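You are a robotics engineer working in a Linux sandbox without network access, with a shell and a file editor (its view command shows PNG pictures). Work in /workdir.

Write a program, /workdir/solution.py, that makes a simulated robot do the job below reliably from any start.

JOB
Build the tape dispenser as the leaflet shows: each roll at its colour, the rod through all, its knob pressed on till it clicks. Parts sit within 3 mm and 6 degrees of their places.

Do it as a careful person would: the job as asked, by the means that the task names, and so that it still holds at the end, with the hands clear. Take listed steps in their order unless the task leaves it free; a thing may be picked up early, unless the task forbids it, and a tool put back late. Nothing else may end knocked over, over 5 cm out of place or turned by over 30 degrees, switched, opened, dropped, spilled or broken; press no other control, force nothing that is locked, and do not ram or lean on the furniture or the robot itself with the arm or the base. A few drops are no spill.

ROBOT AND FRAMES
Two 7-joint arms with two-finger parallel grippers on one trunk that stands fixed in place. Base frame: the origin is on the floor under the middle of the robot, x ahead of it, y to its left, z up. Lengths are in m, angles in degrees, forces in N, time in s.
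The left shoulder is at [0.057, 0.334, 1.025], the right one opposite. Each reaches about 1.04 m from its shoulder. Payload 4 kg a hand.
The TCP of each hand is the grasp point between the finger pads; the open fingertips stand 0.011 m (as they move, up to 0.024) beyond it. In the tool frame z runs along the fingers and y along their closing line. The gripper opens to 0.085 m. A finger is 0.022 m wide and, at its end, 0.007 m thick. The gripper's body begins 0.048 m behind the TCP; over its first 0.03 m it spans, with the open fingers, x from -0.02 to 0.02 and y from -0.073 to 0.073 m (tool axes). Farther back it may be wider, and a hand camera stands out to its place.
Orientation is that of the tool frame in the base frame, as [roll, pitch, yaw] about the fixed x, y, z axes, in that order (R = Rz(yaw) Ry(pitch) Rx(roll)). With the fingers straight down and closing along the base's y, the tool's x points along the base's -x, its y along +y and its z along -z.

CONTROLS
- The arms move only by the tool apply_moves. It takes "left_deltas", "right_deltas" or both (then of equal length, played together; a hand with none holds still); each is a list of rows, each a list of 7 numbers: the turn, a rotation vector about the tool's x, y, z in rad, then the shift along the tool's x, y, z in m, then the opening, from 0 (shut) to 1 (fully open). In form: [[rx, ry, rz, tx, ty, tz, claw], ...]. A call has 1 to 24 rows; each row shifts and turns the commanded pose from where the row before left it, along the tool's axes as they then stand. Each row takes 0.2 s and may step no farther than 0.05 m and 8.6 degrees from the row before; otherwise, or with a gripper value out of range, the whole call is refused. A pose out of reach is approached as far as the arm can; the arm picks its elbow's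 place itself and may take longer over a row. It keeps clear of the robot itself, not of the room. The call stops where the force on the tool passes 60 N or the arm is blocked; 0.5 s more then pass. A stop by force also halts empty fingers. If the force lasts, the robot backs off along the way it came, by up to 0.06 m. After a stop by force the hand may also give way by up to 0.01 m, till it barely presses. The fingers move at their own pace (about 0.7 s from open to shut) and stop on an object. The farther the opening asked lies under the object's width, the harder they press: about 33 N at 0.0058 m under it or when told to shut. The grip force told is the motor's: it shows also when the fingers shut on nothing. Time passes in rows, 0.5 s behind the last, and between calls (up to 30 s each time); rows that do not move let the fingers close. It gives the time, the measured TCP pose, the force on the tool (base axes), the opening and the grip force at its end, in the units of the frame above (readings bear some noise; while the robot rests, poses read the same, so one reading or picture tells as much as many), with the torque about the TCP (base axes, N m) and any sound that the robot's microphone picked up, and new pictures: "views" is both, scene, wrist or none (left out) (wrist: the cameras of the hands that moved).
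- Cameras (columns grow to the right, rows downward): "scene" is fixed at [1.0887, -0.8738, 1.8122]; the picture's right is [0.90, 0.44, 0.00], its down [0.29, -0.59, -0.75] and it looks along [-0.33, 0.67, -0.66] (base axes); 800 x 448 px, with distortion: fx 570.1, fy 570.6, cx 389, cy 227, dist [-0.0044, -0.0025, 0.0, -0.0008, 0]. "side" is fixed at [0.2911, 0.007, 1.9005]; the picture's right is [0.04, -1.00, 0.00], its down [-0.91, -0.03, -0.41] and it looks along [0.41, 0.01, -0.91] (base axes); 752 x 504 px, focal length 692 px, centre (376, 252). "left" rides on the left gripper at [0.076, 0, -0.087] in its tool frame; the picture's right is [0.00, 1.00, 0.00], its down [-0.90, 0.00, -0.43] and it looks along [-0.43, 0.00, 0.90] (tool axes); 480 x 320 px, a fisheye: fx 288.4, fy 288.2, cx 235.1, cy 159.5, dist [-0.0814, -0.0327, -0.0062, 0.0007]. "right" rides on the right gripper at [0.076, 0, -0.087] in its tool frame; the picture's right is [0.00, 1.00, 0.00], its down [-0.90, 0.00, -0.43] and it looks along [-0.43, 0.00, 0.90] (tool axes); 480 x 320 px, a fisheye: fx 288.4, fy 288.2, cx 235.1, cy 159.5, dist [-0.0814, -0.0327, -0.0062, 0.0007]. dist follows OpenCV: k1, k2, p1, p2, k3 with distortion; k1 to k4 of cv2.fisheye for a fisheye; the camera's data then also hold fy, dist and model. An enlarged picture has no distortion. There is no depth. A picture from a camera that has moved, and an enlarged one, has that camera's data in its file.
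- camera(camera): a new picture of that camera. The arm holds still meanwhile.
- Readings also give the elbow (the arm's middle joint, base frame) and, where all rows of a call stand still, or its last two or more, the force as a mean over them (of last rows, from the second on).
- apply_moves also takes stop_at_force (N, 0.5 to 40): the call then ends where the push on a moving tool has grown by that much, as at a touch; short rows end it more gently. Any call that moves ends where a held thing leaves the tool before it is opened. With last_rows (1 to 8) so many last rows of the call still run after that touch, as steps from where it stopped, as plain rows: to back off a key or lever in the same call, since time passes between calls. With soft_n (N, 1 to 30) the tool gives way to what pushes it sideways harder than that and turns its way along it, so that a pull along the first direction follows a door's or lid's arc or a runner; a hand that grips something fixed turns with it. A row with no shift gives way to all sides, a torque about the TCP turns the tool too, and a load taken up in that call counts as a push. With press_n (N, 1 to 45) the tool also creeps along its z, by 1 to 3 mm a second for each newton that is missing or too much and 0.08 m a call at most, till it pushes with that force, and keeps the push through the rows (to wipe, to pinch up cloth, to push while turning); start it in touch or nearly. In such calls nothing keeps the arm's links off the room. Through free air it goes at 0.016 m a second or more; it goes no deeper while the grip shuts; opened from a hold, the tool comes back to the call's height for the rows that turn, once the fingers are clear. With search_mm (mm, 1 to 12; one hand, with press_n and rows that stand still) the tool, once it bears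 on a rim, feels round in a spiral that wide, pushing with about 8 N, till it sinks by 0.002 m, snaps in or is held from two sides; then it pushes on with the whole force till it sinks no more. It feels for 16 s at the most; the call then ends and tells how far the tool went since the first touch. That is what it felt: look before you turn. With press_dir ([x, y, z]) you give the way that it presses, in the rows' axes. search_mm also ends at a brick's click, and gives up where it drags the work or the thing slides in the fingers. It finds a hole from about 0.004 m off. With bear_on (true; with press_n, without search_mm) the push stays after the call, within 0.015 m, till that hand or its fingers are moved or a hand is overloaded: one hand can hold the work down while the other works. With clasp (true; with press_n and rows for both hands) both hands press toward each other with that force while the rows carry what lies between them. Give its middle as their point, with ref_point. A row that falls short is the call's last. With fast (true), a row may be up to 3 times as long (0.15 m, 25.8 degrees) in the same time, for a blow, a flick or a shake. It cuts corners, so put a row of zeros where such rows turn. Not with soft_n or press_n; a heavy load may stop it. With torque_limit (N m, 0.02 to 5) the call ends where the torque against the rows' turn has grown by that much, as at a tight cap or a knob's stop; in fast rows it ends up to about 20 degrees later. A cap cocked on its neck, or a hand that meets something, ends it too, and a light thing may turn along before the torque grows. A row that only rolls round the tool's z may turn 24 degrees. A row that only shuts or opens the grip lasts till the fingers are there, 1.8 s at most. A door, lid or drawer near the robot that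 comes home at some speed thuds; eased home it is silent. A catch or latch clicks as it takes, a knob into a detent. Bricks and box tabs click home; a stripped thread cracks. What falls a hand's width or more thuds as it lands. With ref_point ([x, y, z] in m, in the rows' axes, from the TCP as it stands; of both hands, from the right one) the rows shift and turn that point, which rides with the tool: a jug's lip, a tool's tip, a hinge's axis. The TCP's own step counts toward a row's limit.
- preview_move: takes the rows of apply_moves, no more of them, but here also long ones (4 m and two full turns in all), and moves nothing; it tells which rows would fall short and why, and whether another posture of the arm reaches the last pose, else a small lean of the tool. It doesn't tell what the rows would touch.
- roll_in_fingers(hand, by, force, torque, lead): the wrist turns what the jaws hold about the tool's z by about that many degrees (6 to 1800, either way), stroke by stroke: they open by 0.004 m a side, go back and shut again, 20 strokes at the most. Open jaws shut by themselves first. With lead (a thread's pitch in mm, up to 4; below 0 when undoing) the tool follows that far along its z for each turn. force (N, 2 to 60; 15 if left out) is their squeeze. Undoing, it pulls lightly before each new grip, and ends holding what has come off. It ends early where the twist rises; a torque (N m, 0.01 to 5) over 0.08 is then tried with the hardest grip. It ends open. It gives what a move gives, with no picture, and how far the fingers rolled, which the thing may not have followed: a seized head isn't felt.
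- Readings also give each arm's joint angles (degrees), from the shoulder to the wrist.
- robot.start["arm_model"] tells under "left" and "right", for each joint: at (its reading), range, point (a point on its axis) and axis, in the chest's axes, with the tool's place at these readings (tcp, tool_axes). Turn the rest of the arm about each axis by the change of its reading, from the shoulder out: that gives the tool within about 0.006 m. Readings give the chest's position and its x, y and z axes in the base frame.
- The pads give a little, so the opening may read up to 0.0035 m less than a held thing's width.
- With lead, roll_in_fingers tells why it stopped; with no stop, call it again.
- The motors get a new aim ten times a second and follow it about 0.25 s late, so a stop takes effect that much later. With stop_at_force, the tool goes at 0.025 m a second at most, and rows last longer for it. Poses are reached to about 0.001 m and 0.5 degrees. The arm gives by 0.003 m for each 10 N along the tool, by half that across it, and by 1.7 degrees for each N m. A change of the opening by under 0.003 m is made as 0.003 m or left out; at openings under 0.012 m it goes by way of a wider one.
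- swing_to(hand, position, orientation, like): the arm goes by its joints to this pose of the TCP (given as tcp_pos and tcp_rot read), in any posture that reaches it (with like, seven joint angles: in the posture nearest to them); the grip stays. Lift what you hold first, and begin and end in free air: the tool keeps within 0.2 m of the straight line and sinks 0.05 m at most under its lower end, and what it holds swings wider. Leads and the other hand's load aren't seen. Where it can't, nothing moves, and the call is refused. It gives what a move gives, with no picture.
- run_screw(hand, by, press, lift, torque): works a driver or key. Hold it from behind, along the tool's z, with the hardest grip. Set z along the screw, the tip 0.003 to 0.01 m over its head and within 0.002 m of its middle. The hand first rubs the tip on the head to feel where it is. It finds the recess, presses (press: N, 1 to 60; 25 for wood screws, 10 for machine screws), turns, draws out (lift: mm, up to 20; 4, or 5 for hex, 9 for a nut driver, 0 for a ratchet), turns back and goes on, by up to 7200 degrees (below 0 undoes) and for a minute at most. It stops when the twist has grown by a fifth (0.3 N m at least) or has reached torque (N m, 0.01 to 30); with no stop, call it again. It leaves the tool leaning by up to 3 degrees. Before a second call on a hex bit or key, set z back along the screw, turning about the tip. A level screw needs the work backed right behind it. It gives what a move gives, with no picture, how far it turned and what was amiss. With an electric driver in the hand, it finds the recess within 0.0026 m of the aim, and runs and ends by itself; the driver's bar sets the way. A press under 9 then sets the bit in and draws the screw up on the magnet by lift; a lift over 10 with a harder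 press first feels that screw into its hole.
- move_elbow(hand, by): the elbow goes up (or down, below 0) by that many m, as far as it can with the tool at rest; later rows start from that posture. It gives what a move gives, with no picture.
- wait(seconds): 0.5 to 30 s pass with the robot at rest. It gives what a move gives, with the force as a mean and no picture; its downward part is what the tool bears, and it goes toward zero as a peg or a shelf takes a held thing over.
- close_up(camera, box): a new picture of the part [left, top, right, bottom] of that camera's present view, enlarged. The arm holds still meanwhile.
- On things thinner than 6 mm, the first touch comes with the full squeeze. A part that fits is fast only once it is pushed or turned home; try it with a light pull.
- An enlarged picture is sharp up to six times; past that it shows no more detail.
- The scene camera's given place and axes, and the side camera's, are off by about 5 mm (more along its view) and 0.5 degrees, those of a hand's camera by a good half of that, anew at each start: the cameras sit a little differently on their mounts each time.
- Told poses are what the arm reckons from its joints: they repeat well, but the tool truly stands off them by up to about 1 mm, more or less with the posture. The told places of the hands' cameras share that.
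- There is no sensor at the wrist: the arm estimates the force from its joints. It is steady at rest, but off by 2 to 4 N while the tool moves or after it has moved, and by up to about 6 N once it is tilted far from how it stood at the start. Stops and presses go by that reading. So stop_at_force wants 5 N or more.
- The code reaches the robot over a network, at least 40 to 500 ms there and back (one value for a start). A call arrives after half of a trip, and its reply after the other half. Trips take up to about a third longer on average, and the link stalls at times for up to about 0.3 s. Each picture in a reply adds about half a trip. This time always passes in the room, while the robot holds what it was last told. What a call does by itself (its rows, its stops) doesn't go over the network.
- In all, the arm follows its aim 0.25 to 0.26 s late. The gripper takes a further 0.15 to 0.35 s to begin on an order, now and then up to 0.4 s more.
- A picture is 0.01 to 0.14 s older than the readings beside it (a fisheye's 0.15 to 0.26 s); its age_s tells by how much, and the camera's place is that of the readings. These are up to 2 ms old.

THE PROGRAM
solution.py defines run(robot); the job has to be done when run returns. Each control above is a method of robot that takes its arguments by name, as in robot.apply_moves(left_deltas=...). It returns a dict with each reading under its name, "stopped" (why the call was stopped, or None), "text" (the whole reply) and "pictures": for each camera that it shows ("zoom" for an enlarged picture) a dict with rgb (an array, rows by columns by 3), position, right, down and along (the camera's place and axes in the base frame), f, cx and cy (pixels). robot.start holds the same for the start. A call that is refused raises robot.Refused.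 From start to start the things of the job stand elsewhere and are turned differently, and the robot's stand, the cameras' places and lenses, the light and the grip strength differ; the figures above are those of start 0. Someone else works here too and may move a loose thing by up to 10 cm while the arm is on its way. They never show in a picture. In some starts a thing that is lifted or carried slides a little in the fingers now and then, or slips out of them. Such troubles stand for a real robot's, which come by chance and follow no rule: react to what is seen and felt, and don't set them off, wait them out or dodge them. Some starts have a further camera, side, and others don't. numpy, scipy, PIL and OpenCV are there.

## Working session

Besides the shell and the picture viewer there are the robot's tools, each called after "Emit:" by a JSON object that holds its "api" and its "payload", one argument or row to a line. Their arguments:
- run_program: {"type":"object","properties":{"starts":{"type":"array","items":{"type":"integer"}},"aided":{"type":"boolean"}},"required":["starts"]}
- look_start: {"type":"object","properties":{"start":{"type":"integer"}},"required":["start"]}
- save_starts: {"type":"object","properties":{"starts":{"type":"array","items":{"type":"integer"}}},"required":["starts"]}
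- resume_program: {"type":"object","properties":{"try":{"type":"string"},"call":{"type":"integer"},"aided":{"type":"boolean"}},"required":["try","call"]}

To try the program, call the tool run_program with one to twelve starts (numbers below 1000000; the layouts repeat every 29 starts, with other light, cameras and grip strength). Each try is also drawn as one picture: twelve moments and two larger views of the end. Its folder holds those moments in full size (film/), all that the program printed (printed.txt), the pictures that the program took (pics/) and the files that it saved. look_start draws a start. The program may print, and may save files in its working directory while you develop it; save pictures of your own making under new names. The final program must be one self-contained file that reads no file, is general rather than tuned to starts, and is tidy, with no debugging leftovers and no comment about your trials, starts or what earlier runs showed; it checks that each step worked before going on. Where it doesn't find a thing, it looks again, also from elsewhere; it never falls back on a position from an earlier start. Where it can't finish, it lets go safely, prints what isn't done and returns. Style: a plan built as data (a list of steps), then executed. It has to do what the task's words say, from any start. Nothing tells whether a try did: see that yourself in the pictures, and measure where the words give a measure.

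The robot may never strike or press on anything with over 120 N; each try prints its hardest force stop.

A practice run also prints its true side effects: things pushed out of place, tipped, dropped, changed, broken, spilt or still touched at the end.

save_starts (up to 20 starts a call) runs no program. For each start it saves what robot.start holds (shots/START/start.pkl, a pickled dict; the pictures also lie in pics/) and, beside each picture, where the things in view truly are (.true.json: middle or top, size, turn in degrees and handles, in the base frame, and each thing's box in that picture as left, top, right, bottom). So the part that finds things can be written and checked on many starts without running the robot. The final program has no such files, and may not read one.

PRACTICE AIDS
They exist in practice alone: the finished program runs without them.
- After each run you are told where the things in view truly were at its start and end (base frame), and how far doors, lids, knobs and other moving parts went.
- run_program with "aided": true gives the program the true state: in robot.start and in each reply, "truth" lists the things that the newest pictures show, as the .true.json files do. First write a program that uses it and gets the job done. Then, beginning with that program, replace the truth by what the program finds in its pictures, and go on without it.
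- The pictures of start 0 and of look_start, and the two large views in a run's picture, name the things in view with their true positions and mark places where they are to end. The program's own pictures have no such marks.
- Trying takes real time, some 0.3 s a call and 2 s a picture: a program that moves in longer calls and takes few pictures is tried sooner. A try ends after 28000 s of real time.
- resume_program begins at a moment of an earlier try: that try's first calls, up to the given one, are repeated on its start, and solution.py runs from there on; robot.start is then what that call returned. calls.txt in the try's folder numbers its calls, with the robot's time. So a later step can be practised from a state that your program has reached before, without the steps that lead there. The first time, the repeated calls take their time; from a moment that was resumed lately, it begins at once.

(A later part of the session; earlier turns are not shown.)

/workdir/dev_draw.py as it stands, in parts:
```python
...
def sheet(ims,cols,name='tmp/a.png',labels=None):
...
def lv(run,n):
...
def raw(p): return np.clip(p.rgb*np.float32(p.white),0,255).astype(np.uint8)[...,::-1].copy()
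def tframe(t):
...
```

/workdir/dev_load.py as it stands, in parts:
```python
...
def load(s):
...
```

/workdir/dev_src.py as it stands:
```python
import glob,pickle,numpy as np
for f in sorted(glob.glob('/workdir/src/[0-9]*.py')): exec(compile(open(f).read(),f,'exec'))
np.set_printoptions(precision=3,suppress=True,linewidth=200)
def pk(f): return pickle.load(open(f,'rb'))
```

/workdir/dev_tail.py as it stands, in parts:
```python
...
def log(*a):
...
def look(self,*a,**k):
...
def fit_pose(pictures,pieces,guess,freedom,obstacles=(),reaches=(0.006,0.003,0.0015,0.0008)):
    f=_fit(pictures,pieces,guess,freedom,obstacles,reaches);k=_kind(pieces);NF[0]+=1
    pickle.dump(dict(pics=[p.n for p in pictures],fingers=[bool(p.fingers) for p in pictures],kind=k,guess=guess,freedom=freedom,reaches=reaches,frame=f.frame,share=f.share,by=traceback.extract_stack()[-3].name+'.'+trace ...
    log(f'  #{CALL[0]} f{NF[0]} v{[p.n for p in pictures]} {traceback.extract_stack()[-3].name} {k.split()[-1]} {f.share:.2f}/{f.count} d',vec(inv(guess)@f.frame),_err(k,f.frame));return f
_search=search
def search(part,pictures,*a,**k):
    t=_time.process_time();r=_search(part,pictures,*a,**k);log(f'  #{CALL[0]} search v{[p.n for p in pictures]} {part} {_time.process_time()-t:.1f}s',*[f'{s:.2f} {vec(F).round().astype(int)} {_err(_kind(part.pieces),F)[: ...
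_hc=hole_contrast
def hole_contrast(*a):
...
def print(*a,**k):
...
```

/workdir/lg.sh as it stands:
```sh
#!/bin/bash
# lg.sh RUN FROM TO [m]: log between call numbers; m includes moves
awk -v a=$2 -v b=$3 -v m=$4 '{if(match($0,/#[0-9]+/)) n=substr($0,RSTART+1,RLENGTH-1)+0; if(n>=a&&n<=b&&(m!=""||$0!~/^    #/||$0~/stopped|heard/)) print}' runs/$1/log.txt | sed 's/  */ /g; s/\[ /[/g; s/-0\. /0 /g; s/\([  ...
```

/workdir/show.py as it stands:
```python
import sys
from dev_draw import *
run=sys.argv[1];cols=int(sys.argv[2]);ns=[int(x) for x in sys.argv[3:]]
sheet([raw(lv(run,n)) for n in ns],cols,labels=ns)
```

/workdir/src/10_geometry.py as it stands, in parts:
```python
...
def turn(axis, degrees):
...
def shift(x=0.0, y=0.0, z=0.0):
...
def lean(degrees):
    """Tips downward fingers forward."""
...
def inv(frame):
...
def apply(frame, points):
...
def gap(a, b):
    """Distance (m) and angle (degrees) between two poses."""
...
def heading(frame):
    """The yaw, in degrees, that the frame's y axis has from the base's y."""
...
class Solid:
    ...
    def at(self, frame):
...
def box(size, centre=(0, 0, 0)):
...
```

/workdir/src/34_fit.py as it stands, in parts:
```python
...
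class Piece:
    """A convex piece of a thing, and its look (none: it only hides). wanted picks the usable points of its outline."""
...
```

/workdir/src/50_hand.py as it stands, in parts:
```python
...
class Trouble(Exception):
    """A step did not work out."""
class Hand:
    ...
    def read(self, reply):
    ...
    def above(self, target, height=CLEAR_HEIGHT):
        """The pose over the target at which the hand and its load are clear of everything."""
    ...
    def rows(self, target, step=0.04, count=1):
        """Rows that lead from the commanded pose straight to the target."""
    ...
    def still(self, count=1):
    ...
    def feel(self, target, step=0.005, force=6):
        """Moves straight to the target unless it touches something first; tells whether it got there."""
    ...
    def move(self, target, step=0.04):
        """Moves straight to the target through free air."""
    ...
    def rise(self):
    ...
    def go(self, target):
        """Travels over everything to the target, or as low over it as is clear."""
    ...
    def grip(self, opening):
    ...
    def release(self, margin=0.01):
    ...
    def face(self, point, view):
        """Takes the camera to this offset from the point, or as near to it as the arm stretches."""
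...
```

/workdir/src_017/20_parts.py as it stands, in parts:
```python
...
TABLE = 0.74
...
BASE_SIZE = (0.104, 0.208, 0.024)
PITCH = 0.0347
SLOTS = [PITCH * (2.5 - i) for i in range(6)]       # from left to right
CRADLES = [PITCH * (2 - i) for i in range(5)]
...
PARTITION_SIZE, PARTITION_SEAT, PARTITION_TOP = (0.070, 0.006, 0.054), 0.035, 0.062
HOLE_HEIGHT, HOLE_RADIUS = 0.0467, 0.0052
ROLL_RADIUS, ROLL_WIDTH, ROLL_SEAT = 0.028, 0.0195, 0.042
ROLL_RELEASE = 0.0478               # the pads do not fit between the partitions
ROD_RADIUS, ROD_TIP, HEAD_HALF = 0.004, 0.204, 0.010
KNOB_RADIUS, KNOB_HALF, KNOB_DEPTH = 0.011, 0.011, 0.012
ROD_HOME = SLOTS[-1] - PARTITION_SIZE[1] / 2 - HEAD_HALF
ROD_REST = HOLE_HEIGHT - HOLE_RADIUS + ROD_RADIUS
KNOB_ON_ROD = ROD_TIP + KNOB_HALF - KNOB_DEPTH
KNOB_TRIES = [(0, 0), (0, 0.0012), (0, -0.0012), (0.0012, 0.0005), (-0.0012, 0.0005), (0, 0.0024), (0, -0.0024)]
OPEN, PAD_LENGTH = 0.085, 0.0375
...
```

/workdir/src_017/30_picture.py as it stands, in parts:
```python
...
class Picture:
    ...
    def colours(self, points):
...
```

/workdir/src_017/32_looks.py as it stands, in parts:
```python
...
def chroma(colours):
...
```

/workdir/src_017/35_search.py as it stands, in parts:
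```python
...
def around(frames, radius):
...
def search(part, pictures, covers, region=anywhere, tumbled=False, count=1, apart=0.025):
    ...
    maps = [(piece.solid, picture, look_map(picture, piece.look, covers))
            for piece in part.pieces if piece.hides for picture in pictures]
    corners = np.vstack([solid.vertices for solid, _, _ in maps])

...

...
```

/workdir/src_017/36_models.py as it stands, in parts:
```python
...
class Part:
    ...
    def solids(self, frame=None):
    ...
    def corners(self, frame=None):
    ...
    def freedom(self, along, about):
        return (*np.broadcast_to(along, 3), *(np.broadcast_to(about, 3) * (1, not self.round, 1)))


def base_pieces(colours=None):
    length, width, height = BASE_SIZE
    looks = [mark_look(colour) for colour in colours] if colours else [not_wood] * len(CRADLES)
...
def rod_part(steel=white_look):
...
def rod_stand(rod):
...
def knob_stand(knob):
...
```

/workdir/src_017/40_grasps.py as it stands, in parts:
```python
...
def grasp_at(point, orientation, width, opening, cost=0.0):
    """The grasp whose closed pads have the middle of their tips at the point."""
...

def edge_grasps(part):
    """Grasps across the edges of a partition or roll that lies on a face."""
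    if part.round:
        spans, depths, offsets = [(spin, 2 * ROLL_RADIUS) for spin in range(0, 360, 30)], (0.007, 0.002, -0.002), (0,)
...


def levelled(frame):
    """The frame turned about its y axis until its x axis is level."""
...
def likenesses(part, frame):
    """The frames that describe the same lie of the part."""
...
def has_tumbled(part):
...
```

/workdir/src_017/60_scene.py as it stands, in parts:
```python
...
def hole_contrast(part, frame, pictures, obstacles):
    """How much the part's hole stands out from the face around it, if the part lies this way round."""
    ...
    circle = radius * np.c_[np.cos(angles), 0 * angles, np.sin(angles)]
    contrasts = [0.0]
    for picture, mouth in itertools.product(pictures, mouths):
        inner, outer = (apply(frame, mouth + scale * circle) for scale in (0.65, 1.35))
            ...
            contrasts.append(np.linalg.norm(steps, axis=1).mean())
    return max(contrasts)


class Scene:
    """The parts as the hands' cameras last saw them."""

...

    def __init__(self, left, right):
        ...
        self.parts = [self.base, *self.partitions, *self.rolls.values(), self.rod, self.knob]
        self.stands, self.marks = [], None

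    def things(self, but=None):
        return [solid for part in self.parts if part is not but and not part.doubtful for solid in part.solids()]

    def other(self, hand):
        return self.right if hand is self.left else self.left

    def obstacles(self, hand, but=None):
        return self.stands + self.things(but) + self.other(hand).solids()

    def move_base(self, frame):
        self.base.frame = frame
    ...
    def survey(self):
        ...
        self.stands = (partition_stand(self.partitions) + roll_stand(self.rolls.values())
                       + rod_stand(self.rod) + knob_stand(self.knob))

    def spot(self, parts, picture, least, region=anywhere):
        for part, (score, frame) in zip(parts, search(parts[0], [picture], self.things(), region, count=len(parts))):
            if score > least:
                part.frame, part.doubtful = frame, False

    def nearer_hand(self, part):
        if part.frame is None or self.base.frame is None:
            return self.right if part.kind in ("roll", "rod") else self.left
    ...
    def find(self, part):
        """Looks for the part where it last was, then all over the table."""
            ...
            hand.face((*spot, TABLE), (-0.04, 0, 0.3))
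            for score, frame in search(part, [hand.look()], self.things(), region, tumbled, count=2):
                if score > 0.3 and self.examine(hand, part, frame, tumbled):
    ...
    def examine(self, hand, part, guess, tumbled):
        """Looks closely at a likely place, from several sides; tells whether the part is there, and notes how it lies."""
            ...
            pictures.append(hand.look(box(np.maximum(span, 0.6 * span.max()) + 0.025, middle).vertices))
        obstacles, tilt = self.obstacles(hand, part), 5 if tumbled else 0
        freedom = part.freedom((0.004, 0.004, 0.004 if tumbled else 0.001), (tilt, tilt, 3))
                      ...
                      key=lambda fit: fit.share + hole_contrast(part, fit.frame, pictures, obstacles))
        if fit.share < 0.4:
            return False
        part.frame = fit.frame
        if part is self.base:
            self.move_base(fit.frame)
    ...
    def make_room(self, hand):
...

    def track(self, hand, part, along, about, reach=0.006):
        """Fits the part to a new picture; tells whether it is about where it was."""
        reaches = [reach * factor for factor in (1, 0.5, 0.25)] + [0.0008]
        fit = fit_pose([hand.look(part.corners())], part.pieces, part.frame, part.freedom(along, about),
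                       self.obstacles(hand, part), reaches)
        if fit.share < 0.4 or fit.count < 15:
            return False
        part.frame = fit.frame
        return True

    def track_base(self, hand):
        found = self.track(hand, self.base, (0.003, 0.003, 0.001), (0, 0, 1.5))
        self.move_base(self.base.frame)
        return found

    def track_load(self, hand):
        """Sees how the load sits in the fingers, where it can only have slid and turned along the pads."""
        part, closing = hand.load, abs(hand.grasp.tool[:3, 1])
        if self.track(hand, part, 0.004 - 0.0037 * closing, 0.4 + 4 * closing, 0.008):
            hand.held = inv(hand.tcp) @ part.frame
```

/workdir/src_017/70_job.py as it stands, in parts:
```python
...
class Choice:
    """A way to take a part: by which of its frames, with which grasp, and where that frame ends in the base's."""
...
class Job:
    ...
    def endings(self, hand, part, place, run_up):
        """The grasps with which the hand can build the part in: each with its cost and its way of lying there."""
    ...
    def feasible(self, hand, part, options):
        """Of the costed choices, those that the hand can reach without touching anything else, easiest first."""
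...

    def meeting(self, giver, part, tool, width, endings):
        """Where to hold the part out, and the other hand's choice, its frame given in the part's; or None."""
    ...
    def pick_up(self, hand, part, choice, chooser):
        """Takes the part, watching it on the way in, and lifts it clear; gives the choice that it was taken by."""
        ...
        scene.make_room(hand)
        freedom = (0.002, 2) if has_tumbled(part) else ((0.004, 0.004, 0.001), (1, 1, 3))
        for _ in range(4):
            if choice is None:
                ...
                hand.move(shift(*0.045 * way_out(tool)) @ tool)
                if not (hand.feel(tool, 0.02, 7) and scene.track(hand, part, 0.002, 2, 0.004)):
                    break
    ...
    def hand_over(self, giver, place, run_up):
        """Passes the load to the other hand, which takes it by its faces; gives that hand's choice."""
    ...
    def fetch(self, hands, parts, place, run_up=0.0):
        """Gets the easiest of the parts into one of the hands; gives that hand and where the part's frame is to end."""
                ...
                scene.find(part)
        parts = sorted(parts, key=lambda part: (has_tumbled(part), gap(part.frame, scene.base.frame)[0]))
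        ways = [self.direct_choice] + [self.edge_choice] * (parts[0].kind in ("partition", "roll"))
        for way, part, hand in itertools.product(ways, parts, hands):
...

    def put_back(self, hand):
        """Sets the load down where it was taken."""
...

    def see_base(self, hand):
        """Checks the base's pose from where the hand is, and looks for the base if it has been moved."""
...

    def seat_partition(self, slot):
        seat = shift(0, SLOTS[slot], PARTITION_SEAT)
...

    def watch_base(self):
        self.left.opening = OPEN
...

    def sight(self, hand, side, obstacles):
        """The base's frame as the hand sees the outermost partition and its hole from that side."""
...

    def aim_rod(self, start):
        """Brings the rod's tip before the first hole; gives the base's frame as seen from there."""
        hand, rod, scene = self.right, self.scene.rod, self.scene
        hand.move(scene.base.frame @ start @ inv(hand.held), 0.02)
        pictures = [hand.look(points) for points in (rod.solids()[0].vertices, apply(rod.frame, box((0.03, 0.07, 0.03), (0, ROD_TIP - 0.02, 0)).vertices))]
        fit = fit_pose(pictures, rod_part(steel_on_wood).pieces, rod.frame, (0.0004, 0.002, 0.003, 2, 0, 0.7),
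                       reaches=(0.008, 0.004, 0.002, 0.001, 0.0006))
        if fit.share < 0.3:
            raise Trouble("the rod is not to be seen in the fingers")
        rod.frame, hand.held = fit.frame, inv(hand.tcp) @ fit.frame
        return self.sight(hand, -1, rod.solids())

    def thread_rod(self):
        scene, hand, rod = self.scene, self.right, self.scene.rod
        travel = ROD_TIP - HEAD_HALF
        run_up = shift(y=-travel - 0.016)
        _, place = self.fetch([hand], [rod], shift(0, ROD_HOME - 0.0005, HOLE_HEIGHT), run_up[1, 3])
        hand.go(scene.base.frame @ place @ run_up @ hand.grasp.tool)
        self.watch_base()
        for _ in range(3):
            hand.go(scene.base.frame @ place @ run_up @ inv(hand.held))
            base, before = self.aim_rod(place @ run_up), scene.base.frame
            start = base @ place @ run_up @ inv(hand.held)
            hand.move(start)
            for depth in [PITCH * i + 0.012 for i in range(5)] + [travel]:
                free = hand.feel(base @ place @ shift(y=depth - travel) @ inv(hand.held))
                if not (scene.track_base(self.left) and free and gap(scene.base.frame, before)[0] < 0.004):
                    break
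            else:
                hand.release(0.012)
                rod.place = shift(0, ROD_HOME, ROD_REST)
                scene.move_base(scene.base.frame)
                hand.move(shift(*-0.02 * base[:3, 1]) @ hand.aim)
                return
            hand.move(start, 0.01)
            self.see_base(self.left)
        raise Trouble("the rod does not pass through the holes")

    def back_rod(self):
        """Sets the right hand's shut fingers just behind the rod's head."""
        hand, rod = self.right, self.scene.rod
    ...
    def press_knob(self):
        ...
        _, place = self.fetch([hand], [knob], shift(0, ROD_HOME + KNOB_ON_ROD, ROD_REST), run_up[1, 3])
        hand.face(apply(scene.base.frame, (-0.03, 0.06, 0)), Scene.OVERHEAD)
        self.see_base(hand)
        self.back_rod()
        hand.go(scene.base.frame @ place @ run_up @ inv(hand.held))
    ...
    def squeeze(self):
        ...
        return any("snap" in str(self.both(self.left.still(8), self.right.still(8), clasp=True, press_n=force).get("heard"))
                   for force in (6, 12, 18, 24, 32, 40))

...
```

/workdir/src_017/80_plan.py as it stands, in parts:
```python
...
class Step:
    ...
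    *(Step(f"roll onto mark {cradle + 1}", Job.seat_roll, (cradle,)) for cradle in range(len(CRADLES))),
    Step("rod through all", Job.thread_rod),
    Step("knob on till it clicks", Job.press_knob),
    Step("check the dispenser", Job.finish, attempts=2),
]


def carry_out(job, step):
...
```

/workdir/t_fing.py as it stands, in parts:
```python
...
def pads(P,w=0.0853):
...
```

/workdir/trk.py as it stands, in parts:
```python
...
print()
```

View /workdir/tmp/a.png

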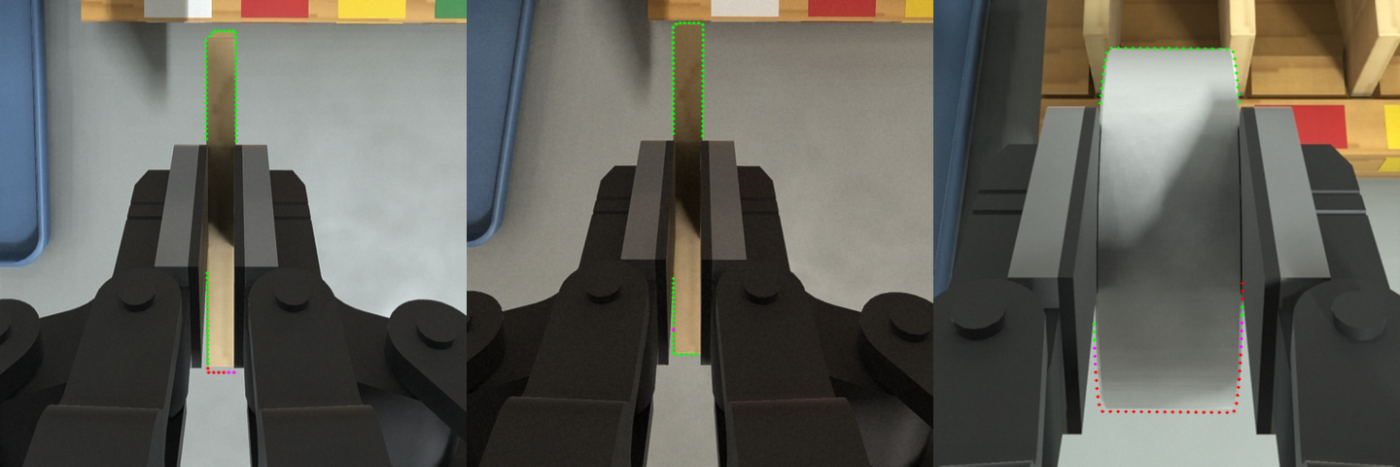

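```bash
cd /workdir && python - <<'E'
def sub(f,a,b,n=1):
    s=open('src/'+f).read();assert s.count(a)>=1,(f,a);open('src/'+f,'w').write(s.replace(a,b,n))
def between(f,a,b,new):
    s=open('src/'+f).read();i=s.index(a);j=s.index(b,i) if b else len(s);open('src/'+f,'w').write(s[:i]+new+s[j:])
f='60_scene.py'
sub(f,'''class Scene:''','''def rod_pitch(picture, frame):
    """By how much the rod is tipped up from this pose: where its steel ends against the wood behind it; or None."""
    pitches = np.arange(-5, 5, 0.05)
    probes = [(x, ROD_TIP - 0.0025, ROD_RADIUS) for x in (-0.01, -0.001, 0, 0.001, 0.01)]
    tints = chroma(picture.colours(np.array([apply(frame @ turn("x", pitch), probes) for pitch in pitches])))
    blueness = tints[..., 1] - tints[..., 0]
    steel = blueness[:, 1:4].mean(1) > blueness[:, ::4].max(1) + 0.07
    end = np.argmax(np.cumsum(steel - 0.5))
    return pitches[end] if 5 < end < len(pitches) - 5 and steel[:end][-20:].mean() > 0.8 else None


class Scene:''')
between(f,'    def things(','    def other(','''    def others(self, part):
        """The other parts whose places are known without that of this one."""
        return [other for other in self.parts if other is not part and not other.doubtful
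                and (part is not self.base or other.place is None)]

    def things(self, but):
        return [solid for part in self.others(but) for solid in part.solids()]

    def look_alikes(self, part):
        kinds = {"base": ["partition"], "partition": ["partition"], "rod": ["base", "partition"]}.get(part.kind, [])
        return [solid for other in self.others(part) if other.kind in kinds for solid in other.solids()]

''')
between(f,'    def obstacles(','    def move_base','''    def obstacles(self, hand, but):
        return self.stands + self.things(but) + self.other(hand).solids()

    def fit(self, hand, part, pictures, guess, freedom, reach=0.006):
        riders = [Piece(solid) for other in self.parts if part is self.base and other.place is not None
                  for solid in other.solids(other.place)]
        return fit_pose(pictures, part.pieces + riders, guess, freedom, self.obstacles(hand, part),
                        (reach, reach / 2, reach / 4, 0.0008))

''')
between(f,'    def spot(','    def nearer_hand','''    def spot(self, parts, picture, least, region=anywhere):
        found = search(parts[0], [picture], self.things(parts[0]), region, count=len(parts))
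        for part, (score, frame) in zip(parts, found):
            if score > least:
                part.frame, part.doubtful = frame, False

''')
sub(f,'search(part, [hand.look()], self.things(), region, tumbled, count=2)','search(part, [hand.look()], self.look_alikes(part), region, tumbled, count=2)')
between(f,'        obstacles, tilt = self.obstacles','        if fit.share < 0.4:\n            return False\n        part.frame = fit.frame\n        if part is self.base','''        tilt = 5 if tumbled else 0
        freedom = part.freedom((0.004, 0.004, 0.004 if tumbled else 0.001), (tilt, tilt, 3))
        found = search(part, pictures, self.look_alikes(part), around([guess], 0.035), tumbled, count=3, apart=0.008)
        frames = [frame @ turn("z", 180) if part is self.base and frame[1, 1] < 0 else frame
                  for frame in [guess] + [frame for _, frame in found]]
        fit = max((self.fit(hand, part, pictures, frame, freedom) for frame in frames),
                  key=lambda fit: fit.share * fit.count)
        if part.hole:
            fit = max(fit, self.fit(hand, part, pictures, fit.frame @ turn("x", 180), freedom),
                      key=lambda fit: fit.share + hole_contrast(part, fit.frame, pictures, self.obstacles(hand, part)))
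''')
sub(f,'''        if fit.share < 0.4:
            return False
        part.frame = fit.frame
        if part is self.base''','''        if not part.suits(fit):
            return False
        part.frame = fit.frame
        if part is self.base''')
between(f,'    def track(self',None,'''    def track(self, hand, part, along, about, reach=0.006):
        """Fits the part to a new picture; tells whether it is about where it was."""
        fit = self.fit(hand, part, [hand.look(part.corners())], part.frame, part.freedom(along, about), reach)
        if part.suits(fit):
            part.frame = fit.frame
        return part.suits(fit)

    def track_base(self, hand):
        found = self.track(hand, self.base, (0.003, 0.003, 0.001), (0, 0, 1.5))
        self.move_base(self.base.frame)
        return found

    def track_load(self, hand):
        """Sees how the load sits in the fingers, where it can only have slid and turned along the pads."""
        part, closing = hand.load, abs(hand.grasp.tool[:3, 1])
        freedom = part.freedom(0.004 - 0.0037 * closing, 0.4 + 4 * closing)
        guesses = [shift(z=-slide) @ part.frame for slide in (0, 0.008, 0.016)]
        picture = hand.look(np.vstack([part.corners(guess) for guess in guesses]))
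        fit = max((self.fit(hand, part, [picture], guess, freedom, 0.008) for guess in guesses),
                  key=lambda fit: fit.share + fit.support - 10 * gap(fit.frame, part.frame)[0])
        if fit.share > 0.4:
            part.frame, hand.held = fit.frame, inv(hand.tcp) @ fit.frame


''')
sub('36_models.py','''        return (*np.broadcast_to(along, 3), *(np.broadcast_to(about, 3) * (1, not self.round, 1)))
''','''        return (*np.broadcast_to(along, 3), *(np.broadcast_to(about, 3) * (1, not self.round, 1)))

    def suits(self, fit):
        return fit.share > 0.4 and fit.count >= 15 and fit.support > (0.5 if self.kind == "base" else 0.15)
''')
f='70_job.py'
sub(f,'''        freedom = (0.002, 2) if has_tumbled(part) else ((0.004, 0.004, 0.001), (1, 1, 3))
''','''        turning = np.array([part is not scene.rod, 1, 1])       # the rod's pitch does not show from behind its head
        freedom = (0.002, 2 * turning) if has_tumbled(part) else ((0.004, 0.004, 0.001), (1, 1, 3) * turning)
''')
sub(f,'scene.track(hand, part, 0.002, 2, 0.004)','scene.track(hand, part, 0.002, 2 * turning, 0.004)')
sub(f,'''key=lambda part: (has_tumbled(part), gap(part.frame, scene.base.frame)[0]))''','''key=lambda part: (not scene.on_base(part), has_tumbled(part), gap(part.frame, scene.base.frame)[0]))''')
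sub('60_scene.py','''    def move_base(self''','''    def on_base(self, part):
        return any(abs(apply(inv(self.base.frame), part.corners())[:, :2] / BASE_SIZE[:2]).max(1) < 0.5)

    def move_base(self''')
between(f,'    def see_base(','    def seat_partition','''    def see_base(self, hand, view):
        """Checks the base's pose once view() has placed the hand, and looks for the base if it has been moved."""
        for _ in range(3):
            view()
            if self.scene.track_base(hand):
                return
            self.scene.find(self.scene.base)
        raise Trouble("the base cannot be made out")

    def watch_base(self, point=(0, 0.03, 0)):
        self.see_base(self.left, lambda: self.left.face(apply(self.scene.base.frame, point), Scene.OVERHEAD))

    def lower_in(self, hand, place, seat):
        """Lowers the load to the place, lets go, and checks that it has settled on its seat."""
        scene, part, grasp = self.scene, hand.load, hand.grasp
        for _ in range(3):
            self.see_base(hand, lambda: hand.go(scene.base.frame @ place @ shift(x=-0.09) @ grasp.tool))
            scene.track_load(hand)
            tool = scene.base.frame @ place @ inv(hand.held)
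            if part.kind == "roll":
                tool[2, 3] = (scene.base.frame @ place @ grasp.tool)[2, 3]
            hand.go(tool)
            hand.move(hand.above(tool, TABLE + (PARTITION_TOP if part.kind == "roll" else BASE_SIZE[2]) + 0.008), 0.02)
            if hand.feel(tool) or hand.tcp[2, 3] - tool[2, 3] < (0.006 if part.kind == "partition" else 0.01):
                break
        else:
            raise Trouble(f"the {part} does not go in")
        hand.release(0.008 if part.kind == "partition" else 0.006)
        self.settle(hand, part, seat, place @ grasp.tool)

    def settle(self, hand, part, seat, tool):
        """Checks that the part sits on its seat; a roll that stands to one side is pinched into the middle."""
        scene = self.scene
        for pinches in range(3):
            hand.rise()
            hand.grip(0.06)
            part.frame, part.place = scene.base.frame @ seat, None
            if not (scene.track(hand, part, (0.001, 0.002, 0.001), 2, 0.004) or scene.examine(hand, part, part.frame, True)):
                scene.find(part)
            distance, angle = min(gap(frame, scene.base.frame @ seat) for frame in likenesses(part, part.frame))
            if distance < (0.0025 if pinches or not part.round else 0.002) and angle < 5:
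                part.frame, part.place = scene.base.frame @ seat, seat
                return
            if not part.round or distance > 0.008:
                break
            hand.opening = 0.036
            hand.go(scene.base.frame @ tool)
            hand.feel(scene.base.frame @ tool)
            hand.grip(0)
            hand.release(0.006)
        raise Trouble(f"the {part} does not sit in its place")

''')
between(f,'    def watch_base(self):','    def sight','')
between(f,'    def aim_rod','    def back_rod','''    def aim_rod(self, start):
        """Brings the rod's tip before the first hole; gives the base's frame as seen from there."""
        hand, rod, base = self.right, self.scene.rod, self.scene.base.frame
        hand.move(base @ start @ inv(hand.held), 0.02)
        for _ in range(3):
            tip = box((0.03, 0.07, 0.04), (0, ROD_TIP - 0.02, 0))
            pictures = [hand.look(solid.vertices) for solid in (rod.solids()[0], tip.at(rod.frame))]
            fit = fit_pose(pictures, rod_part(steel_on_wood).pieces, rod.frame, (0.0004, 0.002, 0.003, 0, 0, 0.7),
                           reaches=(0.008, 0.004, 0.002, 0.001))
            pitch = rod_pitch(pictures[1], fit.frame)
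            if fit.share < 0.3 or pitch is None:
                break
            rod.frame = fit.frame @ turn("x", pitch)
            hand.held, base = inv(hand.tcp) @ rod.frame, self.sight(hand, -1, rod.solids())
            miss = np.linalg.norm(apply(base @ start, (0, ROD_TIP, 0)) - apply(rod.frame, (0, ROD_TIP, 0)))
            hand.move(base @ start @ inv(hand.held))
            if miss < 0.003:
                return base
        raise Trouble("the rod's tip cannot be brought before the hole")

    def thread_rod(self):
        scene, hand, rod = self.scene, self.right, self.scene.rod
        travel = ROD_TIP - HEAD_HALF
        run_up = shift(y=-travel - 0.016)
        _, place = self.fetch([hand], [rod], shift(0, ROD_HOME - 0.0005, HOLE_HEIGHT), run_up[1, 3])
        hand.go(scene.base.frame @ place @ run_up @ inv(hand.held))
        self.left.opening = OPEN
        for _ in range(3):
            self.watch_base()
            hand.go(scene.base.frame @ place @ run_up @ inv(hand.held))
            base, before = self.aim_rod(place @ run_up), scene.base.frame
            for depth in [PITCH * i + 0.01 for i in range(len(SLOTS))] + [travel]:
                free = hand.feel(base @ place @ shift(y=depth - travel) @ inv(hand.held))
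                if not (scene.track_base(self.left) and free and gap(scene.base.frame, before)[0] < 0.004):
                    break
            else:
                hand.release(0.012)
                rod.place = shift(0, ROD_HOME, ROD_REST)
                scene.move_base(scene.base.frame)
                hand.move(shift(*-0.02 * base[:3, 1]) @ hand.aim)
                return
            hand.move(base @ place @ run_up @ inv(hand.held), 0.01)
        raise Trouble("the rod does not pass through the holes")

''')
sub(f,'''        hand.face(apply(scene.base.frame, (-0.03, 0.06, 0)), Scene.OVERHEAD)
        self.see_base(hand)
''','''        self.watch_base((-0.03, 0.06, 0))
''')
sub(f,'(6, 12, 18, 24, 32, 40)','(6, 12, 18, 24, 32, 39, 45)')
E
python - <<'E'
import re
s=open('/workdir/dev_tail.py').read()
s=s.replace("by=traceback.extract_stack()[-3].name+'.'+traceback.extract_stack()[-2].name","by=by").replace("{traceback.extract_stack()[-3].name} {k.split()[-1]} {f.share:.2f}/{f.count}","{by} {k.split()[-1]} {f.share:.2f}/{f.support:.2f}/{f.count}")
s=s.replace("NF[0]+=1\n","NF[0]+=1\n    by=[x.name for x in traceback.extract_stack()[:-1] if x.name not in('fit','<genexpr>','<lambda>','track','sight')][-1]\n")
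s=s.replace("_hc=hole_contrast","_rp=rod_pitch\ndef rod_pitch(*a):\n    r=_rp(*a);log(f'  pitch {r}');return r\n_hc=hole_contrast")
open('/workdir/dev_tail.py','w').write(s)
E
./mk.sh; cat > t_base2.py <<'E'
from dev_draw import *
b=Part('base',base_pieces(['white','red','yellow','green','blue']),0)
for n in (84,85,86,87,90,91):
    p=lv('017_start1',n);t=[t for t in p.truth if t['name']=='dispenser base'][0];G=tframe(t)
    print(n,[(round(s,2),((F-G)[:2,3]*1e3).round(),round(heading(F)-heading(G))) for s,F in search(b,[p],[],count=3)])
E
python t_base2.py
```

```text
1597 solution.py
84 [(np.float64(0.5), array([0., 2.]), -180), (np.float64(0.43), array([  1., -26.]), 0), (np.float64(0.35), array([-4., 87.]), -180)]
85 [(np.float64(0.49), array([0., 1.]), 0), (np.float64(0.45), array([-3., 46.]), -1), (np.float64(0.45), array([  1., -28.]), -181)]
86 [(np.float64(0.52), array([ 1., -0.]), -1), (np.float64(0.48), array([-0., 29.]), -180), (np.float64(0.47), array([  3., -46.]), -180)]
87 [(np.float64(0.51), array([-0.,  2.]), -180), (np.float64(0.42), array([-2., 46.]), 0), (np.float64(0.4), array([  2., -43.]), -181)]
90 [(np.float64(0.42), array([ 0., 23.]), -181), (np.float64(0.34), array([-2., 64.]), -180), (np.float64(0.27), array([19., 44.]), -92)]
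91 [(np.float64(0.5), array([-0.,  1.]), -180), (np.float64(0.41), array([  1., -46.]), 0), (np.float64(0.36), array([  3., -85.]), 0)]
```

```bash
cd /workdir && ls runs/017_start4 | grep -v -E "^[vf][0-9]+.pkl" ; grep -h "hole" runs/01[67]*/log.txt | tr '\n' ' '; cat > score.py <<'E'
from dev_draw import *
import sys
def score(truth):
    B=[tframe(t) for t in truth if t['name']=='dispenser base'][0];o={'partition':[],'satin roll':[],'steel rod':[],'rod knob':[]}
    for t in truth:
        if t['name'] in o:
            p=apply(inv(B),t['centre']);k=t['name']
            ref={'partition':[(0,y,PARTITION_SEAT) for y in SLOTS],'satin roll':[(0,y,ROLL_SEAT) for y in CRADLES],'steel rod':[(0,ROD_HOME+.097,ROD_REST)],'rod knob':[(0,ROD_HOME+KNOB_ON_ROD,ROD_REST)]}[k]
            d=min((p-r for r in np.array(ref)),key=np.linalg.norm)*1e3;o[k].append(d)
    return ' | '.join(f"{k.split()[-1]} "+(' '.join(f'{d[1]:.1f}' for d in v) if k=='satin roll' else '')+f' max{max(v,key=np.linalg.norm).round(1).tolist()}' for k,v in o.items() if v)
if __name__=='__main__':
  for run in sys.argv[1:]:
    print(run,score(pk(sorted(glob.glob(f'runs/{run}/v*.pkl'))[-1])['truth']))
E
python score.py 016_start2 017_start4; python trk.py 017_start4; python trk.py 016_start2; python -c "
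from dev_draw import *
print(pk('runs/017_start4/v100.pkl')['truth'][:2])"
```

```text
calls.txt
film
film.png
log.txt
pics
printed.txt
solution.py
  hole 1.59   hole 0.17   hole 1.21   hole 0.08   hole 1.32   hole 0.13   hole 1.21   hole 0.09 016_start2 partition  max[0.1, 1.3, 0.0] | roll -0.0 -0.5 -0.0 0.5 -0.9 max[-0.4, -0.9, 0.0] | rod  max[-1.2, 0.9, -0.5] | knob  max[0.9, 1.2, -0.5]
017_start4 partition  max[-0.2, -0.9, 0.0] | roll -0.3 0.8 -1.0 0.2 -0.6 max[-0.2, -1.0, 0.0] | rod  max[-1.3, 1.0, -0.5] | knob  max[-2.0, 0.7, -0.5]
v021 dispenser (770, -9, -80.0) (769, -9, -80.0) | v026 dispenser (769, -9, -80.0) (770, -9, -80.0) | v029 partition (700, 260, -90.0) (700, 259, -90.0) | v031 dispenser (770, -9, -80.0) (769, -9, -80.0) | v037 partition (700, 259, -90.0) (700, 258, -90.0) | v046 dispenser (769, -9, -80.0) (769, -10, -80.0) | v089 satin rol (701, -289, -101.0) (700, -289, -100.0) | v098 dispenser (769, -10, -80.0) (770, -10, -80.0) | v099 dispenser (770, -10, -80.0) (771, -9, -80.0) | v104 dispenser (771, -9, -80.0) (774, -8, -80.0) | 
v021 dispenser (775, 95, -85.0) (775, 96, -85.0) | v024 partition (665, 367, -93.0) (665, 366, -93.0) | v029 partition (665, 366, -93.0) (665, 365, -93.0) | v036 dispenser (775, 96, -85.0) (776, 96, -85.0) | v041 dispenser (776, 96, -85.0) (775, 95, -85.0) | v074 satin rol (686, -187, -81.0) (685, -187, -81.0) | v081 dispenser (775, 95, -85.0) (775, 96, -85.0) | v089 dispenser (775, 96, -85.0) (779, 98, -84.0) | 
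[{'name': 'dispenser base', 'centre': [0.771, -0.009, 0.752], 'size': [0.208, 0.104, 0.024], 'yaw': -80.0, 'tilt': 0, 'foot_top_z': [0.74, 0.764]}, {'name': 'partition', 'centre': [0.786, -0.095, 0.775], 'size': [0.006, 0.07, 0.054], 'yaw': -80.0, 'tilt': 0, 'foot_top_z': [0.748, 0.802]}]
```

```bash
cd /workdir && ls shots/0 shots/0/pics 2>/dev/null | head -20; python - <<'E'
import json,glob,collections
ks=collections.Counter()
for f in glob.glob('/workdir/shots/[0-9]/**/*.true.json',recursive=True):
    j=json.load(open(f));L=j if isinstance(j,list) else j.get('things',j)
    for t in L: ks[(t['name'],tuple(t))]+=1
for k,v in list(ks.items())[:8]: print(k,v)
from dev_draw import *
print([t for t in pk('runs/017_start4/v104.pkl')['truth'] if 'rod' in t['name']])
E
ls pics start0/pics; cp runs/017_start4/film/$(ls runs/017_start4/film | tail -1) tmp/a.png; ls runs/017_start4/film
```

```text
shots/0:
pics
start.pkl

shots/0/pics:
000_left.json
000_left.png
000_left.true.json
000_right.json
000_right.png
000_right.true.json
000_scene.json
000_scene.png
000_scene.true.json
000_side.json
000_side.png
000_side.true.json
('dispenser base', ('name', 'centre', 'size', 'yaw', 'tilt', 'foot_top_z', 'box')) 40
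('partition', ('name', 'centre', 'size', 'yaw', 'tilt', 'foot_top_z', 'box')) 227
('satin roll', ('name', 'centre', 'size', 'yaw', 'tilt', 'foot_top_z', 'box')) 198
('steel rod', ('name', 'centre', 'size', 'yaw', 'tilt', 'foot_top_z', 'box')) 40
('rod knob', ('name', 'centre', 'size', 'yaw', 'tilt', 'foot_top_z', 'box')) 38
('partition tray', ('name', 'centre', 'size', 'yaw', 'tilt', 'foot_top_z', 'box')) 24
('satin roll', ('name', 'centre', 'size', 'yaw', 'tilt', 'foot_top_z')) 2
('satin roll tray', ('name', 'centre', 'size', 'yaw', 'tilt', 'foot_top_z', 'box')) 32
[{'name': 'steel rod', 'centre': [0.773, -0.01, 0.785], 'size': [0.022, 0.022, 0.214], 'yaw': -170.0, 'tilt': 90, 'foot_top_z': [0.769, 0.8]}, {'name': 'rod knob', 'centre': [0.754, 0.094, 0.785], 'size': [0.022, 0.022, 0.022], 'yaw': 11.0, 'tilt': 90, 'foot_top_z': [0.773, 0.797]}]
pics:

start0/pics:
000_left.json
000_left.png
000_right.json
000_right.png
000_scene.json
000_scene.png
000_side.json
000_side.png
00_0s.png
01_33s.png
02_59s.png
03_81s.png
04_104s.png
05_132s.png
06_168s.png
07_211s.png
08_264s.png
09_329s.png
10_408s.png
11_483s.png
```

```bash
cd /workdir && W=170 ./lg.sh 017_start4 338 400 m | tail -24; python show.py 017_start4 2 104; python -c "
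from dev_draw import *
sheet([raw(lv('017_start4',104)),raw(lv('016_start2',89))],2)"
```

```text
 #345 t452.9 apply l p [742.9 129.6 806.5] F [0.4, -2.4, -0.6] w 0.0325
 #346 t454.2 apply l p [742.9 129.7 805.6] F [-0.1, -2.1, -1.9] w 0.0
 #347 t455.4 apply l p [743.9 123.9 806. ] F [-2.5, -2.1, -1.0] w 0.0
 #348 t457.5 apply l p [745.5 122.2 806.1] F [-2.4, 4.9, 2.3] w 0.0
 #348 t457.5 apply r p [788.6 -137.2 800.1] F [-1.9, -6.5, 0.3] w 0.0
 #349 t459.7 apply l p [746.6 121.2 806.2] F [-4.7, 10.5, 2.7] w 0.0
 #349 t459.7 apply r p [789.7 -137. 800.1] F [-2.0, -12.6, 0.5] w 0.0
 #350 t461.9 apply l p [747.7 121.1 806. ] F [-6.8, 17.0, 4.8] w 0.0
 #350 t461.9 apply r p [791. -136.7 800.3] F [0.0, -19.1, 0.9] w 0.0
 #351 t464.0 apply l p [749.7 119.9 806.1] F [-6.9, 22.6, 4.5] w 0.0 heard: snap
 #351 t464.0 apply r p [792.5 -136.5 800.8] F [0.4, -25.1, 0.2] w 0.0 heard: snap
 #352 t466.4 apply l p [740.7 145.5 803.4] F [0.6, -2.7, 0.0] w 0.0
 #352 t466.4 apply r p [793.7 -159.5 798.5] F [-1.7, 0.7, -0.1] w 0.0
STEP #352 check the dispenser
 #353 t467.7 apply r p [793.8 -159.6 851.1] F [-2.5, -1.1, -0.2] w 0.0
 #354 t470.5 apply r p [636.1 -309.5 941.1] F [-0.9, -0.1, 0.0] w 0.0
 #355 t472.5 apply r p [481.3 -460.9 1030.4] F [0.4, -0.3, -0.4] w 0.0
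 #356 t473.6 apply l p [740.4 145.9 845.4] F [0.1, -0.5, -0.6] w 0.084
 #357 t475.8 apply l p [718.1 83.6 871.3] F [0.7, -1.7, 2.6] w 0.0853
 #358 t478.1 apply l p [695.6 22.7 895.6] F [-0.7, 1.4, 0.2] w 0.0853
 #359 f93 v[104] track_base base 0.96/456 d [3.1 0.8 -0.5 0 0. -0.1] err [-0.4 0.2 -0.1] yaw -0.1 t0
 #360 t481.9 apply l p [479.2 459.2 1031.1] F [1.2, -2.3, 0.2] w 0.0853
 #361 t483.3 apply r p [480.1 -459.3 1030.5] F [0.1, 0.2, 0.2] w 0.0853
SAY The dispenser is built.
```

View /workdir/tmp/a.png

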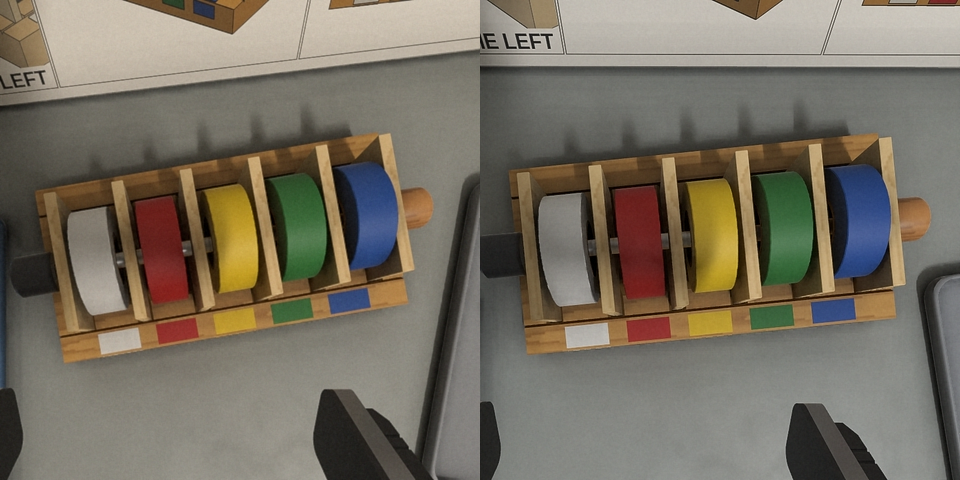

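```bash
cd /workdir && cat > ed.py <<'E'
def sub(f,a,b,n=1):
    s=open('/workdir/src/'+f).read();assert s.count(a)>=1,(f,a);open('/workdir/src/'+f,'w').write(s.replace(a,b,n))
def between(f,a,b,new):
    s=open('/workdir/src/'+f).read();i=s.index(a);j=s.index(b,i) if b else len(s);open('/workdir/src/'+f,'w').write(s[:i]+new+s[j:])
E
python - <<'E'
import sys;sys.path.insert(0,'/workdir')
from ed import *
f='40_grasps.py'
sub(f,'''

def edge_grasps(part):''','''KNOB_TURNS = ([grasp_at((0, side * 0.002, -0.002), turn("z", side * 90) @ lean(angle), 2 * KNOB_RADIUS, 0.034)
               for side in (1, -1) for angle in (-35, 0)]
              + [grasp_at((x, 0, -0.002), turn("z", yaw), 2 * KNOB_HALF, 0.032, 0.2 + 30 * abs(x))
                 for yaw in (0, 180) for x in (0, 0.006, -0.006)])
BACKINGS = {"rod": grasp_at((0, -HEAD_HALF - 0.0087, -0.006), turn("z", -90) @ lean(-30), 0, 0).tool,
            "knob": grasp_at((0, KNOB_HALF + 0.012, -0.0022), turn("z", 90) @ lean(-15), 0, 0).tool}


def edge_grasps(part):''')
f='60_scene.py'
sub(f,'''    contrasts = [0.0]
''','''    contrasts = []
''')
sub(f,'''    return max(contrasts)
''','''    return max(contrasts, default=0.2)
''')
sub(f,'self.stands, self.marks = [], None','self.stands, self.marks, self.knob_rest = [], None, None')
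sub(f,'''rod_stand(self.rod) + knob_stand(self.knob))
''','''rod_stand(self.rod) + knob_stand(self.knob))
        self.knob_rest = self.knob.frame
''')
f='70_job.py'
sub(f,'''    def meeting(self,''','''    def turning_choice(self, hand, part, *_):
        """A grasp by which the knob can be laid back on its stand, however it lies."""
        options = [(grasp.cost, Choice(levelled(part.frame) @ turn("y", spin), grasp))
                   for grasp in KNOB_TURNS if self.knob_rest(hand, grasp) is not None for spin in range(0, 360, 15)]
        return next(self.feasible(hand, part, options), None)

    def knob_rest(self, hand, grasp):
        """The tool's pose at which the knob, held so, lies on its stand; or None."""
        knob = self.scene.knob
        options = [(yaw / 100, Choice(frame, grasp)) for yaw in (0, 180)
                   for frame in likenesses(knob, self.scene.knob_rest @ turn("z", yaw))[::3]]
        return next((choice.frame @ grasp.tool for choice in self.feasible(hand, knob, options)), None)

    def meeting(self,''')
between(f,'        ways = [self.direct_choice]','    def put_back','''        ways = [self.direct_choice] + {"rod": [], "knob": [self.turning_choice]}.get(parts[0].kind, [self.edge_choice])
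        for way, part, hand in itertools.product(ways, parts, hands):
            chooser = functools.partial(way, hand, part, place, run_up)
            choice = chooser()
            if choice is None:
                continue
            choice = self.pick_up(hand, part, choice, chooser)
            if way == self.direct_choice:
                return hand, choice.place
            if way == self.edge_choice:
                return scene.other(hand), self.hand_over(hand, place, run_up).place
            hand.taken_at = self.knob_rest(hand, choice.grasp)
            raise Trouble("the knob has to go back on its stand for a new grip")
        parts[0].doubtful = True
        raise Trouble(f"the {parts[0]} cannot be gripped where it lies")

''')
sub(f,'''        self.settle(hand, part, seat, place @ grasp.tool)
''','''        self.settle(hand, part, seat)
''')
between(f,'    def settle(','    def seat_partition','''    def offset(self, hand, part, seat):
        """How far (m, degrees) the part is seen to be from its seat."""
        scene, target = self.scene, self.scene.base.frame @ seat
        part.frame = target
        if not (scene.track(hand, part, (0.001, 0.002, 0.001), 2, 0.004) or scene.examine(hand, part, target, True)):
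            scene.find(part)
        frames = [levelled(part.frame)] if part.kind in BACKINGS else likenesses(part, part.frame)
        return min(gap(frame, target) for frame in frames)

    def settle(self, hand, part, seat):
        """Checks that the part sits on its seat; a roll that stands to one side is pinched into the middle."""
        for pinches in range(3):
            hand.rise()
            hand.grip(0.06)
            distance, angle = self.offset(hand, part, seat)
            if distance < (0.002 if part.kind == "roll" and not pinches else 0.0028) and angle < 5:
                part.frame, part.place = self.scene.base.frame @ seat, seat
                return
            if part.kind != "roll" or distance > 0.008:
                break
            hand = self.pinch(part, shift(z=ROLL_RELEASE - ROLL_SEAT) @ seat)
        raise Trouble(f"the {part} does not sit in its place")

    def pinch(self, roll, place):
        """Shuts and opens the fingers on the top of a roll; gives the hand that did it."""
        options = [(cost, hand, grasp) for hand in self.hands for cost, grasp, _ in self.endings(hand, roll, place, 0)]
        _, hand, grasp = min(options, key=lambda option: option[0])
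        tool, hand.opening = self.scene.base.frame @ place @ grasp.tool, grasp.opening
        self.scene.make_room(hand)
        hand.go(tool)
        hand.move(shift(z=0.015) @ tool)
        hand.feel(tool)
        hand.grip(0)
        hand.release(0.006)
        return hand

''')
sub(f,'''                rod.place = shift(0, ROD_HOME, ROD_REST)
''','''                rod.place, rod.pieces[1].look = shift(0, ROD_HOME, ROD_REST), None
''')
between(f,'    def back_rod',None,'''    def back(self, hand, part):
        """Sets the hand's shut fingers just behind the rod's head or the knob."""
        stop = min((frame @ BACKINGS[part.kind] for frame in likenesses(part, part.frame)), key=hand.effort)
        behind, hand.opening = shift(*0.015 * hand.side * part.frame[:3, 1]) @ stop, 0
        hand.go(behind)
        hand.move(behind, 0.02)
        hand.move(stop, 0.005)

    def both(self, along, count, **options):
        """Moves the left and the right hand so far along the rod; tells whether a click was heard."""
        axis = self.scene.base.frame[:3, 1]
        left, right = (hand.rows(shift(*way * axis) @ hand.aim, count=count) + hand.still()
                       for hand, way in zip(self.hands, along))
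        reply = self.robot.apply_moves(left_deltas=left, right_deltas=right, **options)
        for hand in self.hands:
            hand.read(reply)
            hand.aim = hand.tcp.copy()
        return "snap" in str(reply.get("heard"))

    def offer_knob(self):
        """Slips the knob over the rod's tip, as far as it goes without force."""
        scene, hand, knob = self.scene, self.left, self.scene.knob
        run_up, seat = shift(y=KNOB_DEPTH + 0.016), shift(0, ROD_HOME + KNOB_ON_ROD, ROD_REST)
        _, place = self.fetch([hand], [knob], seat, run_up[1, 3])
        self.watch_base((-0.03, 0.06, 0))
        self.back(self.right, scene.rod)
        hand.go(scene.base.frame @ place @ run_up @ inv(hand.held))
        for x, z in KNOB_TRIES:
            hand.move(scene.base.frame @ place @ run_up @ inv(hand.held), 0.02)
            scene.track_load(hand)
            base = self.sight(hand, 1, scene.rod.solids() + knob.solids()) @ shift(x, 0, z)
            hand.move(base @ place @ shift(y=KNOB_DEPTH + 0.005) @ inv(hand.held), 0.005)
            hand.feel(base @ place @ shift(y=0.002) @ inv(hand.held), 0.002, 5)
            short = apply(inv(base @ place), knob.frame[:3, 3])[1]
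            if short < 0.004:
                hand.release(0.011)
                knob.place = shift(y=short) @ seat
                self.both((0.025, -0.015), 4)
                return
        raise Trouble("the knob does not go onto the rod")

    def press_knob(self):
        """Presses knob and rod together between both hands, harder and harder, till it clicks."""
        scene, knob = self.scene, self.scene.knob
        self.left.opening = OPEN
        self.watch_base((0, SLOTS[0], 0))
        if knob.place is None or self.offset(self.left, knob, knob.place)[0] > 0.006:
            knob.place = None
            self.offer_knob()
        scene.move_base(scene.base.frame)
        self.back(self.right, scene.rod)
        self.back(self.left, knob)
        clicked = any(self.both((0, 0), 7, clasp=True, press_n=force) for force in (6, 12, 18, 24, 32, 39, 45))
        for way in (0.002, -0.002) if clicked else ():       # leaves the rod in the middle of its play
            self.both((way, way), 4, clasp=True, press_n=6)
        self.both((0.04, -0.04), 8)
        if not clicked:
            raise Trouble("the knob did not click")
        scene.rod.place, knob.place = (shift(0, ROD_HOME - 0.001 + y, ROD_REST) for y in (0, KNOB_ON_ROD))

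    def check_all(self):
        scene = self.scene
        for part in [scene.rod, *(scene.rolls[colour] for colour in scene.marks[::-1]), scene.knob]:
            hand = self.left if part is not scene.rod else self.right
            scene.make_room(hand)
            hand.opening = 0.06
            self.see_base(hand, lambda: hand.face(part.frame[:3, 3], Scene.OVERHEAD))
            self.settle(hand, part, part.place)

    def withdraw(self):
        for hand in self.hands:
            hand.go(hand.aside)


''')
f='80_plan.py'
sub(f,'''    Step("rod through all", Job.thread_rod),
    Step("knob on till it clicks", Job.press_knob),
    Step("check the dispenser", Job.finish, attempts=2),
''','''    Step("rod through all", Job.thread_rod),
    Step("knob onto the rod", Job.offer_knob, attempts=8),
    Step("knob pressed till it clicks", Job.press_knob, attempts=3),
    Step("last look at rod, rolls and knob", Job.check_all, attempts=2),
    Step("hands clear", Job.withdraw, attempts=2),
''')
sub('35_search.py','for piece in part.pieces if piece.hides for picture in pictures]','for piece in part.pieces if piece.hides and piece.look for picture in pictures]')
E
./mk.sh; grep -h "hole" runs/013*/log.txt | head -0; cat t_hole.py | head -30
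```

```text
1651 solution.py
from dev_shape import *
run='007_start0'
p31,p32=lv(run,31),lv(run,32)
b=[t for t in p31.truth if t['name']=='dispenser base'][0];print(b)
B=upright(np.array(b['centre'])-[0,0,.012],b['yaw']+90)
parts=[apply(B,box(PARTITION_SIZE,(0,y,0.035))) for y in SLOTS]
f=fit_pose([p31,p32],BASE_PIECES,B,(0.003,0.003,0.002,0,0,1),obstacles=parts);print(vec(f.frame),f.share);B=f.frame
img=cv2.resize(raw(p32),None,fx=3,fy=3,interpolation=cv2.INTER_CUBIC)
def back(p,px,B,y):
    d=np.r_[(np.array(px)-p.centre)/p.focal,1];d=inv(B)[:3,:3]@p.frame[:3,:3]@d;e=apply(inv(B),p.eye);return (e+d*(y-e[1])/d[1])*1e3
a=np.linspace(0,2*np.pi,40)
for y in SLOTS[:3]:
    for P in (np.c_[0.005*np.cos(a),0*a+y+.003,0.005*np.sin(a)+0.048],):
        for q in p32.project(apply(B,P)): cv2.circle(img,tuple(np.int32(((q+.5)*3-.5)*16)),12,(0,255,0),-1,cv2.LINE_AA,4)
    for q in p32.project(apply(B,box(PARTITION_SIZE,(0,y,0.035)))): cv2.circle(img,tuple(np.int32(((q+.5)*3-.5)*16)),24,(0,0,255),-1,cv2.LINE_AA,4)
cv2.imwrite('tmp/a.png',img[100:1000,100:1400])
```

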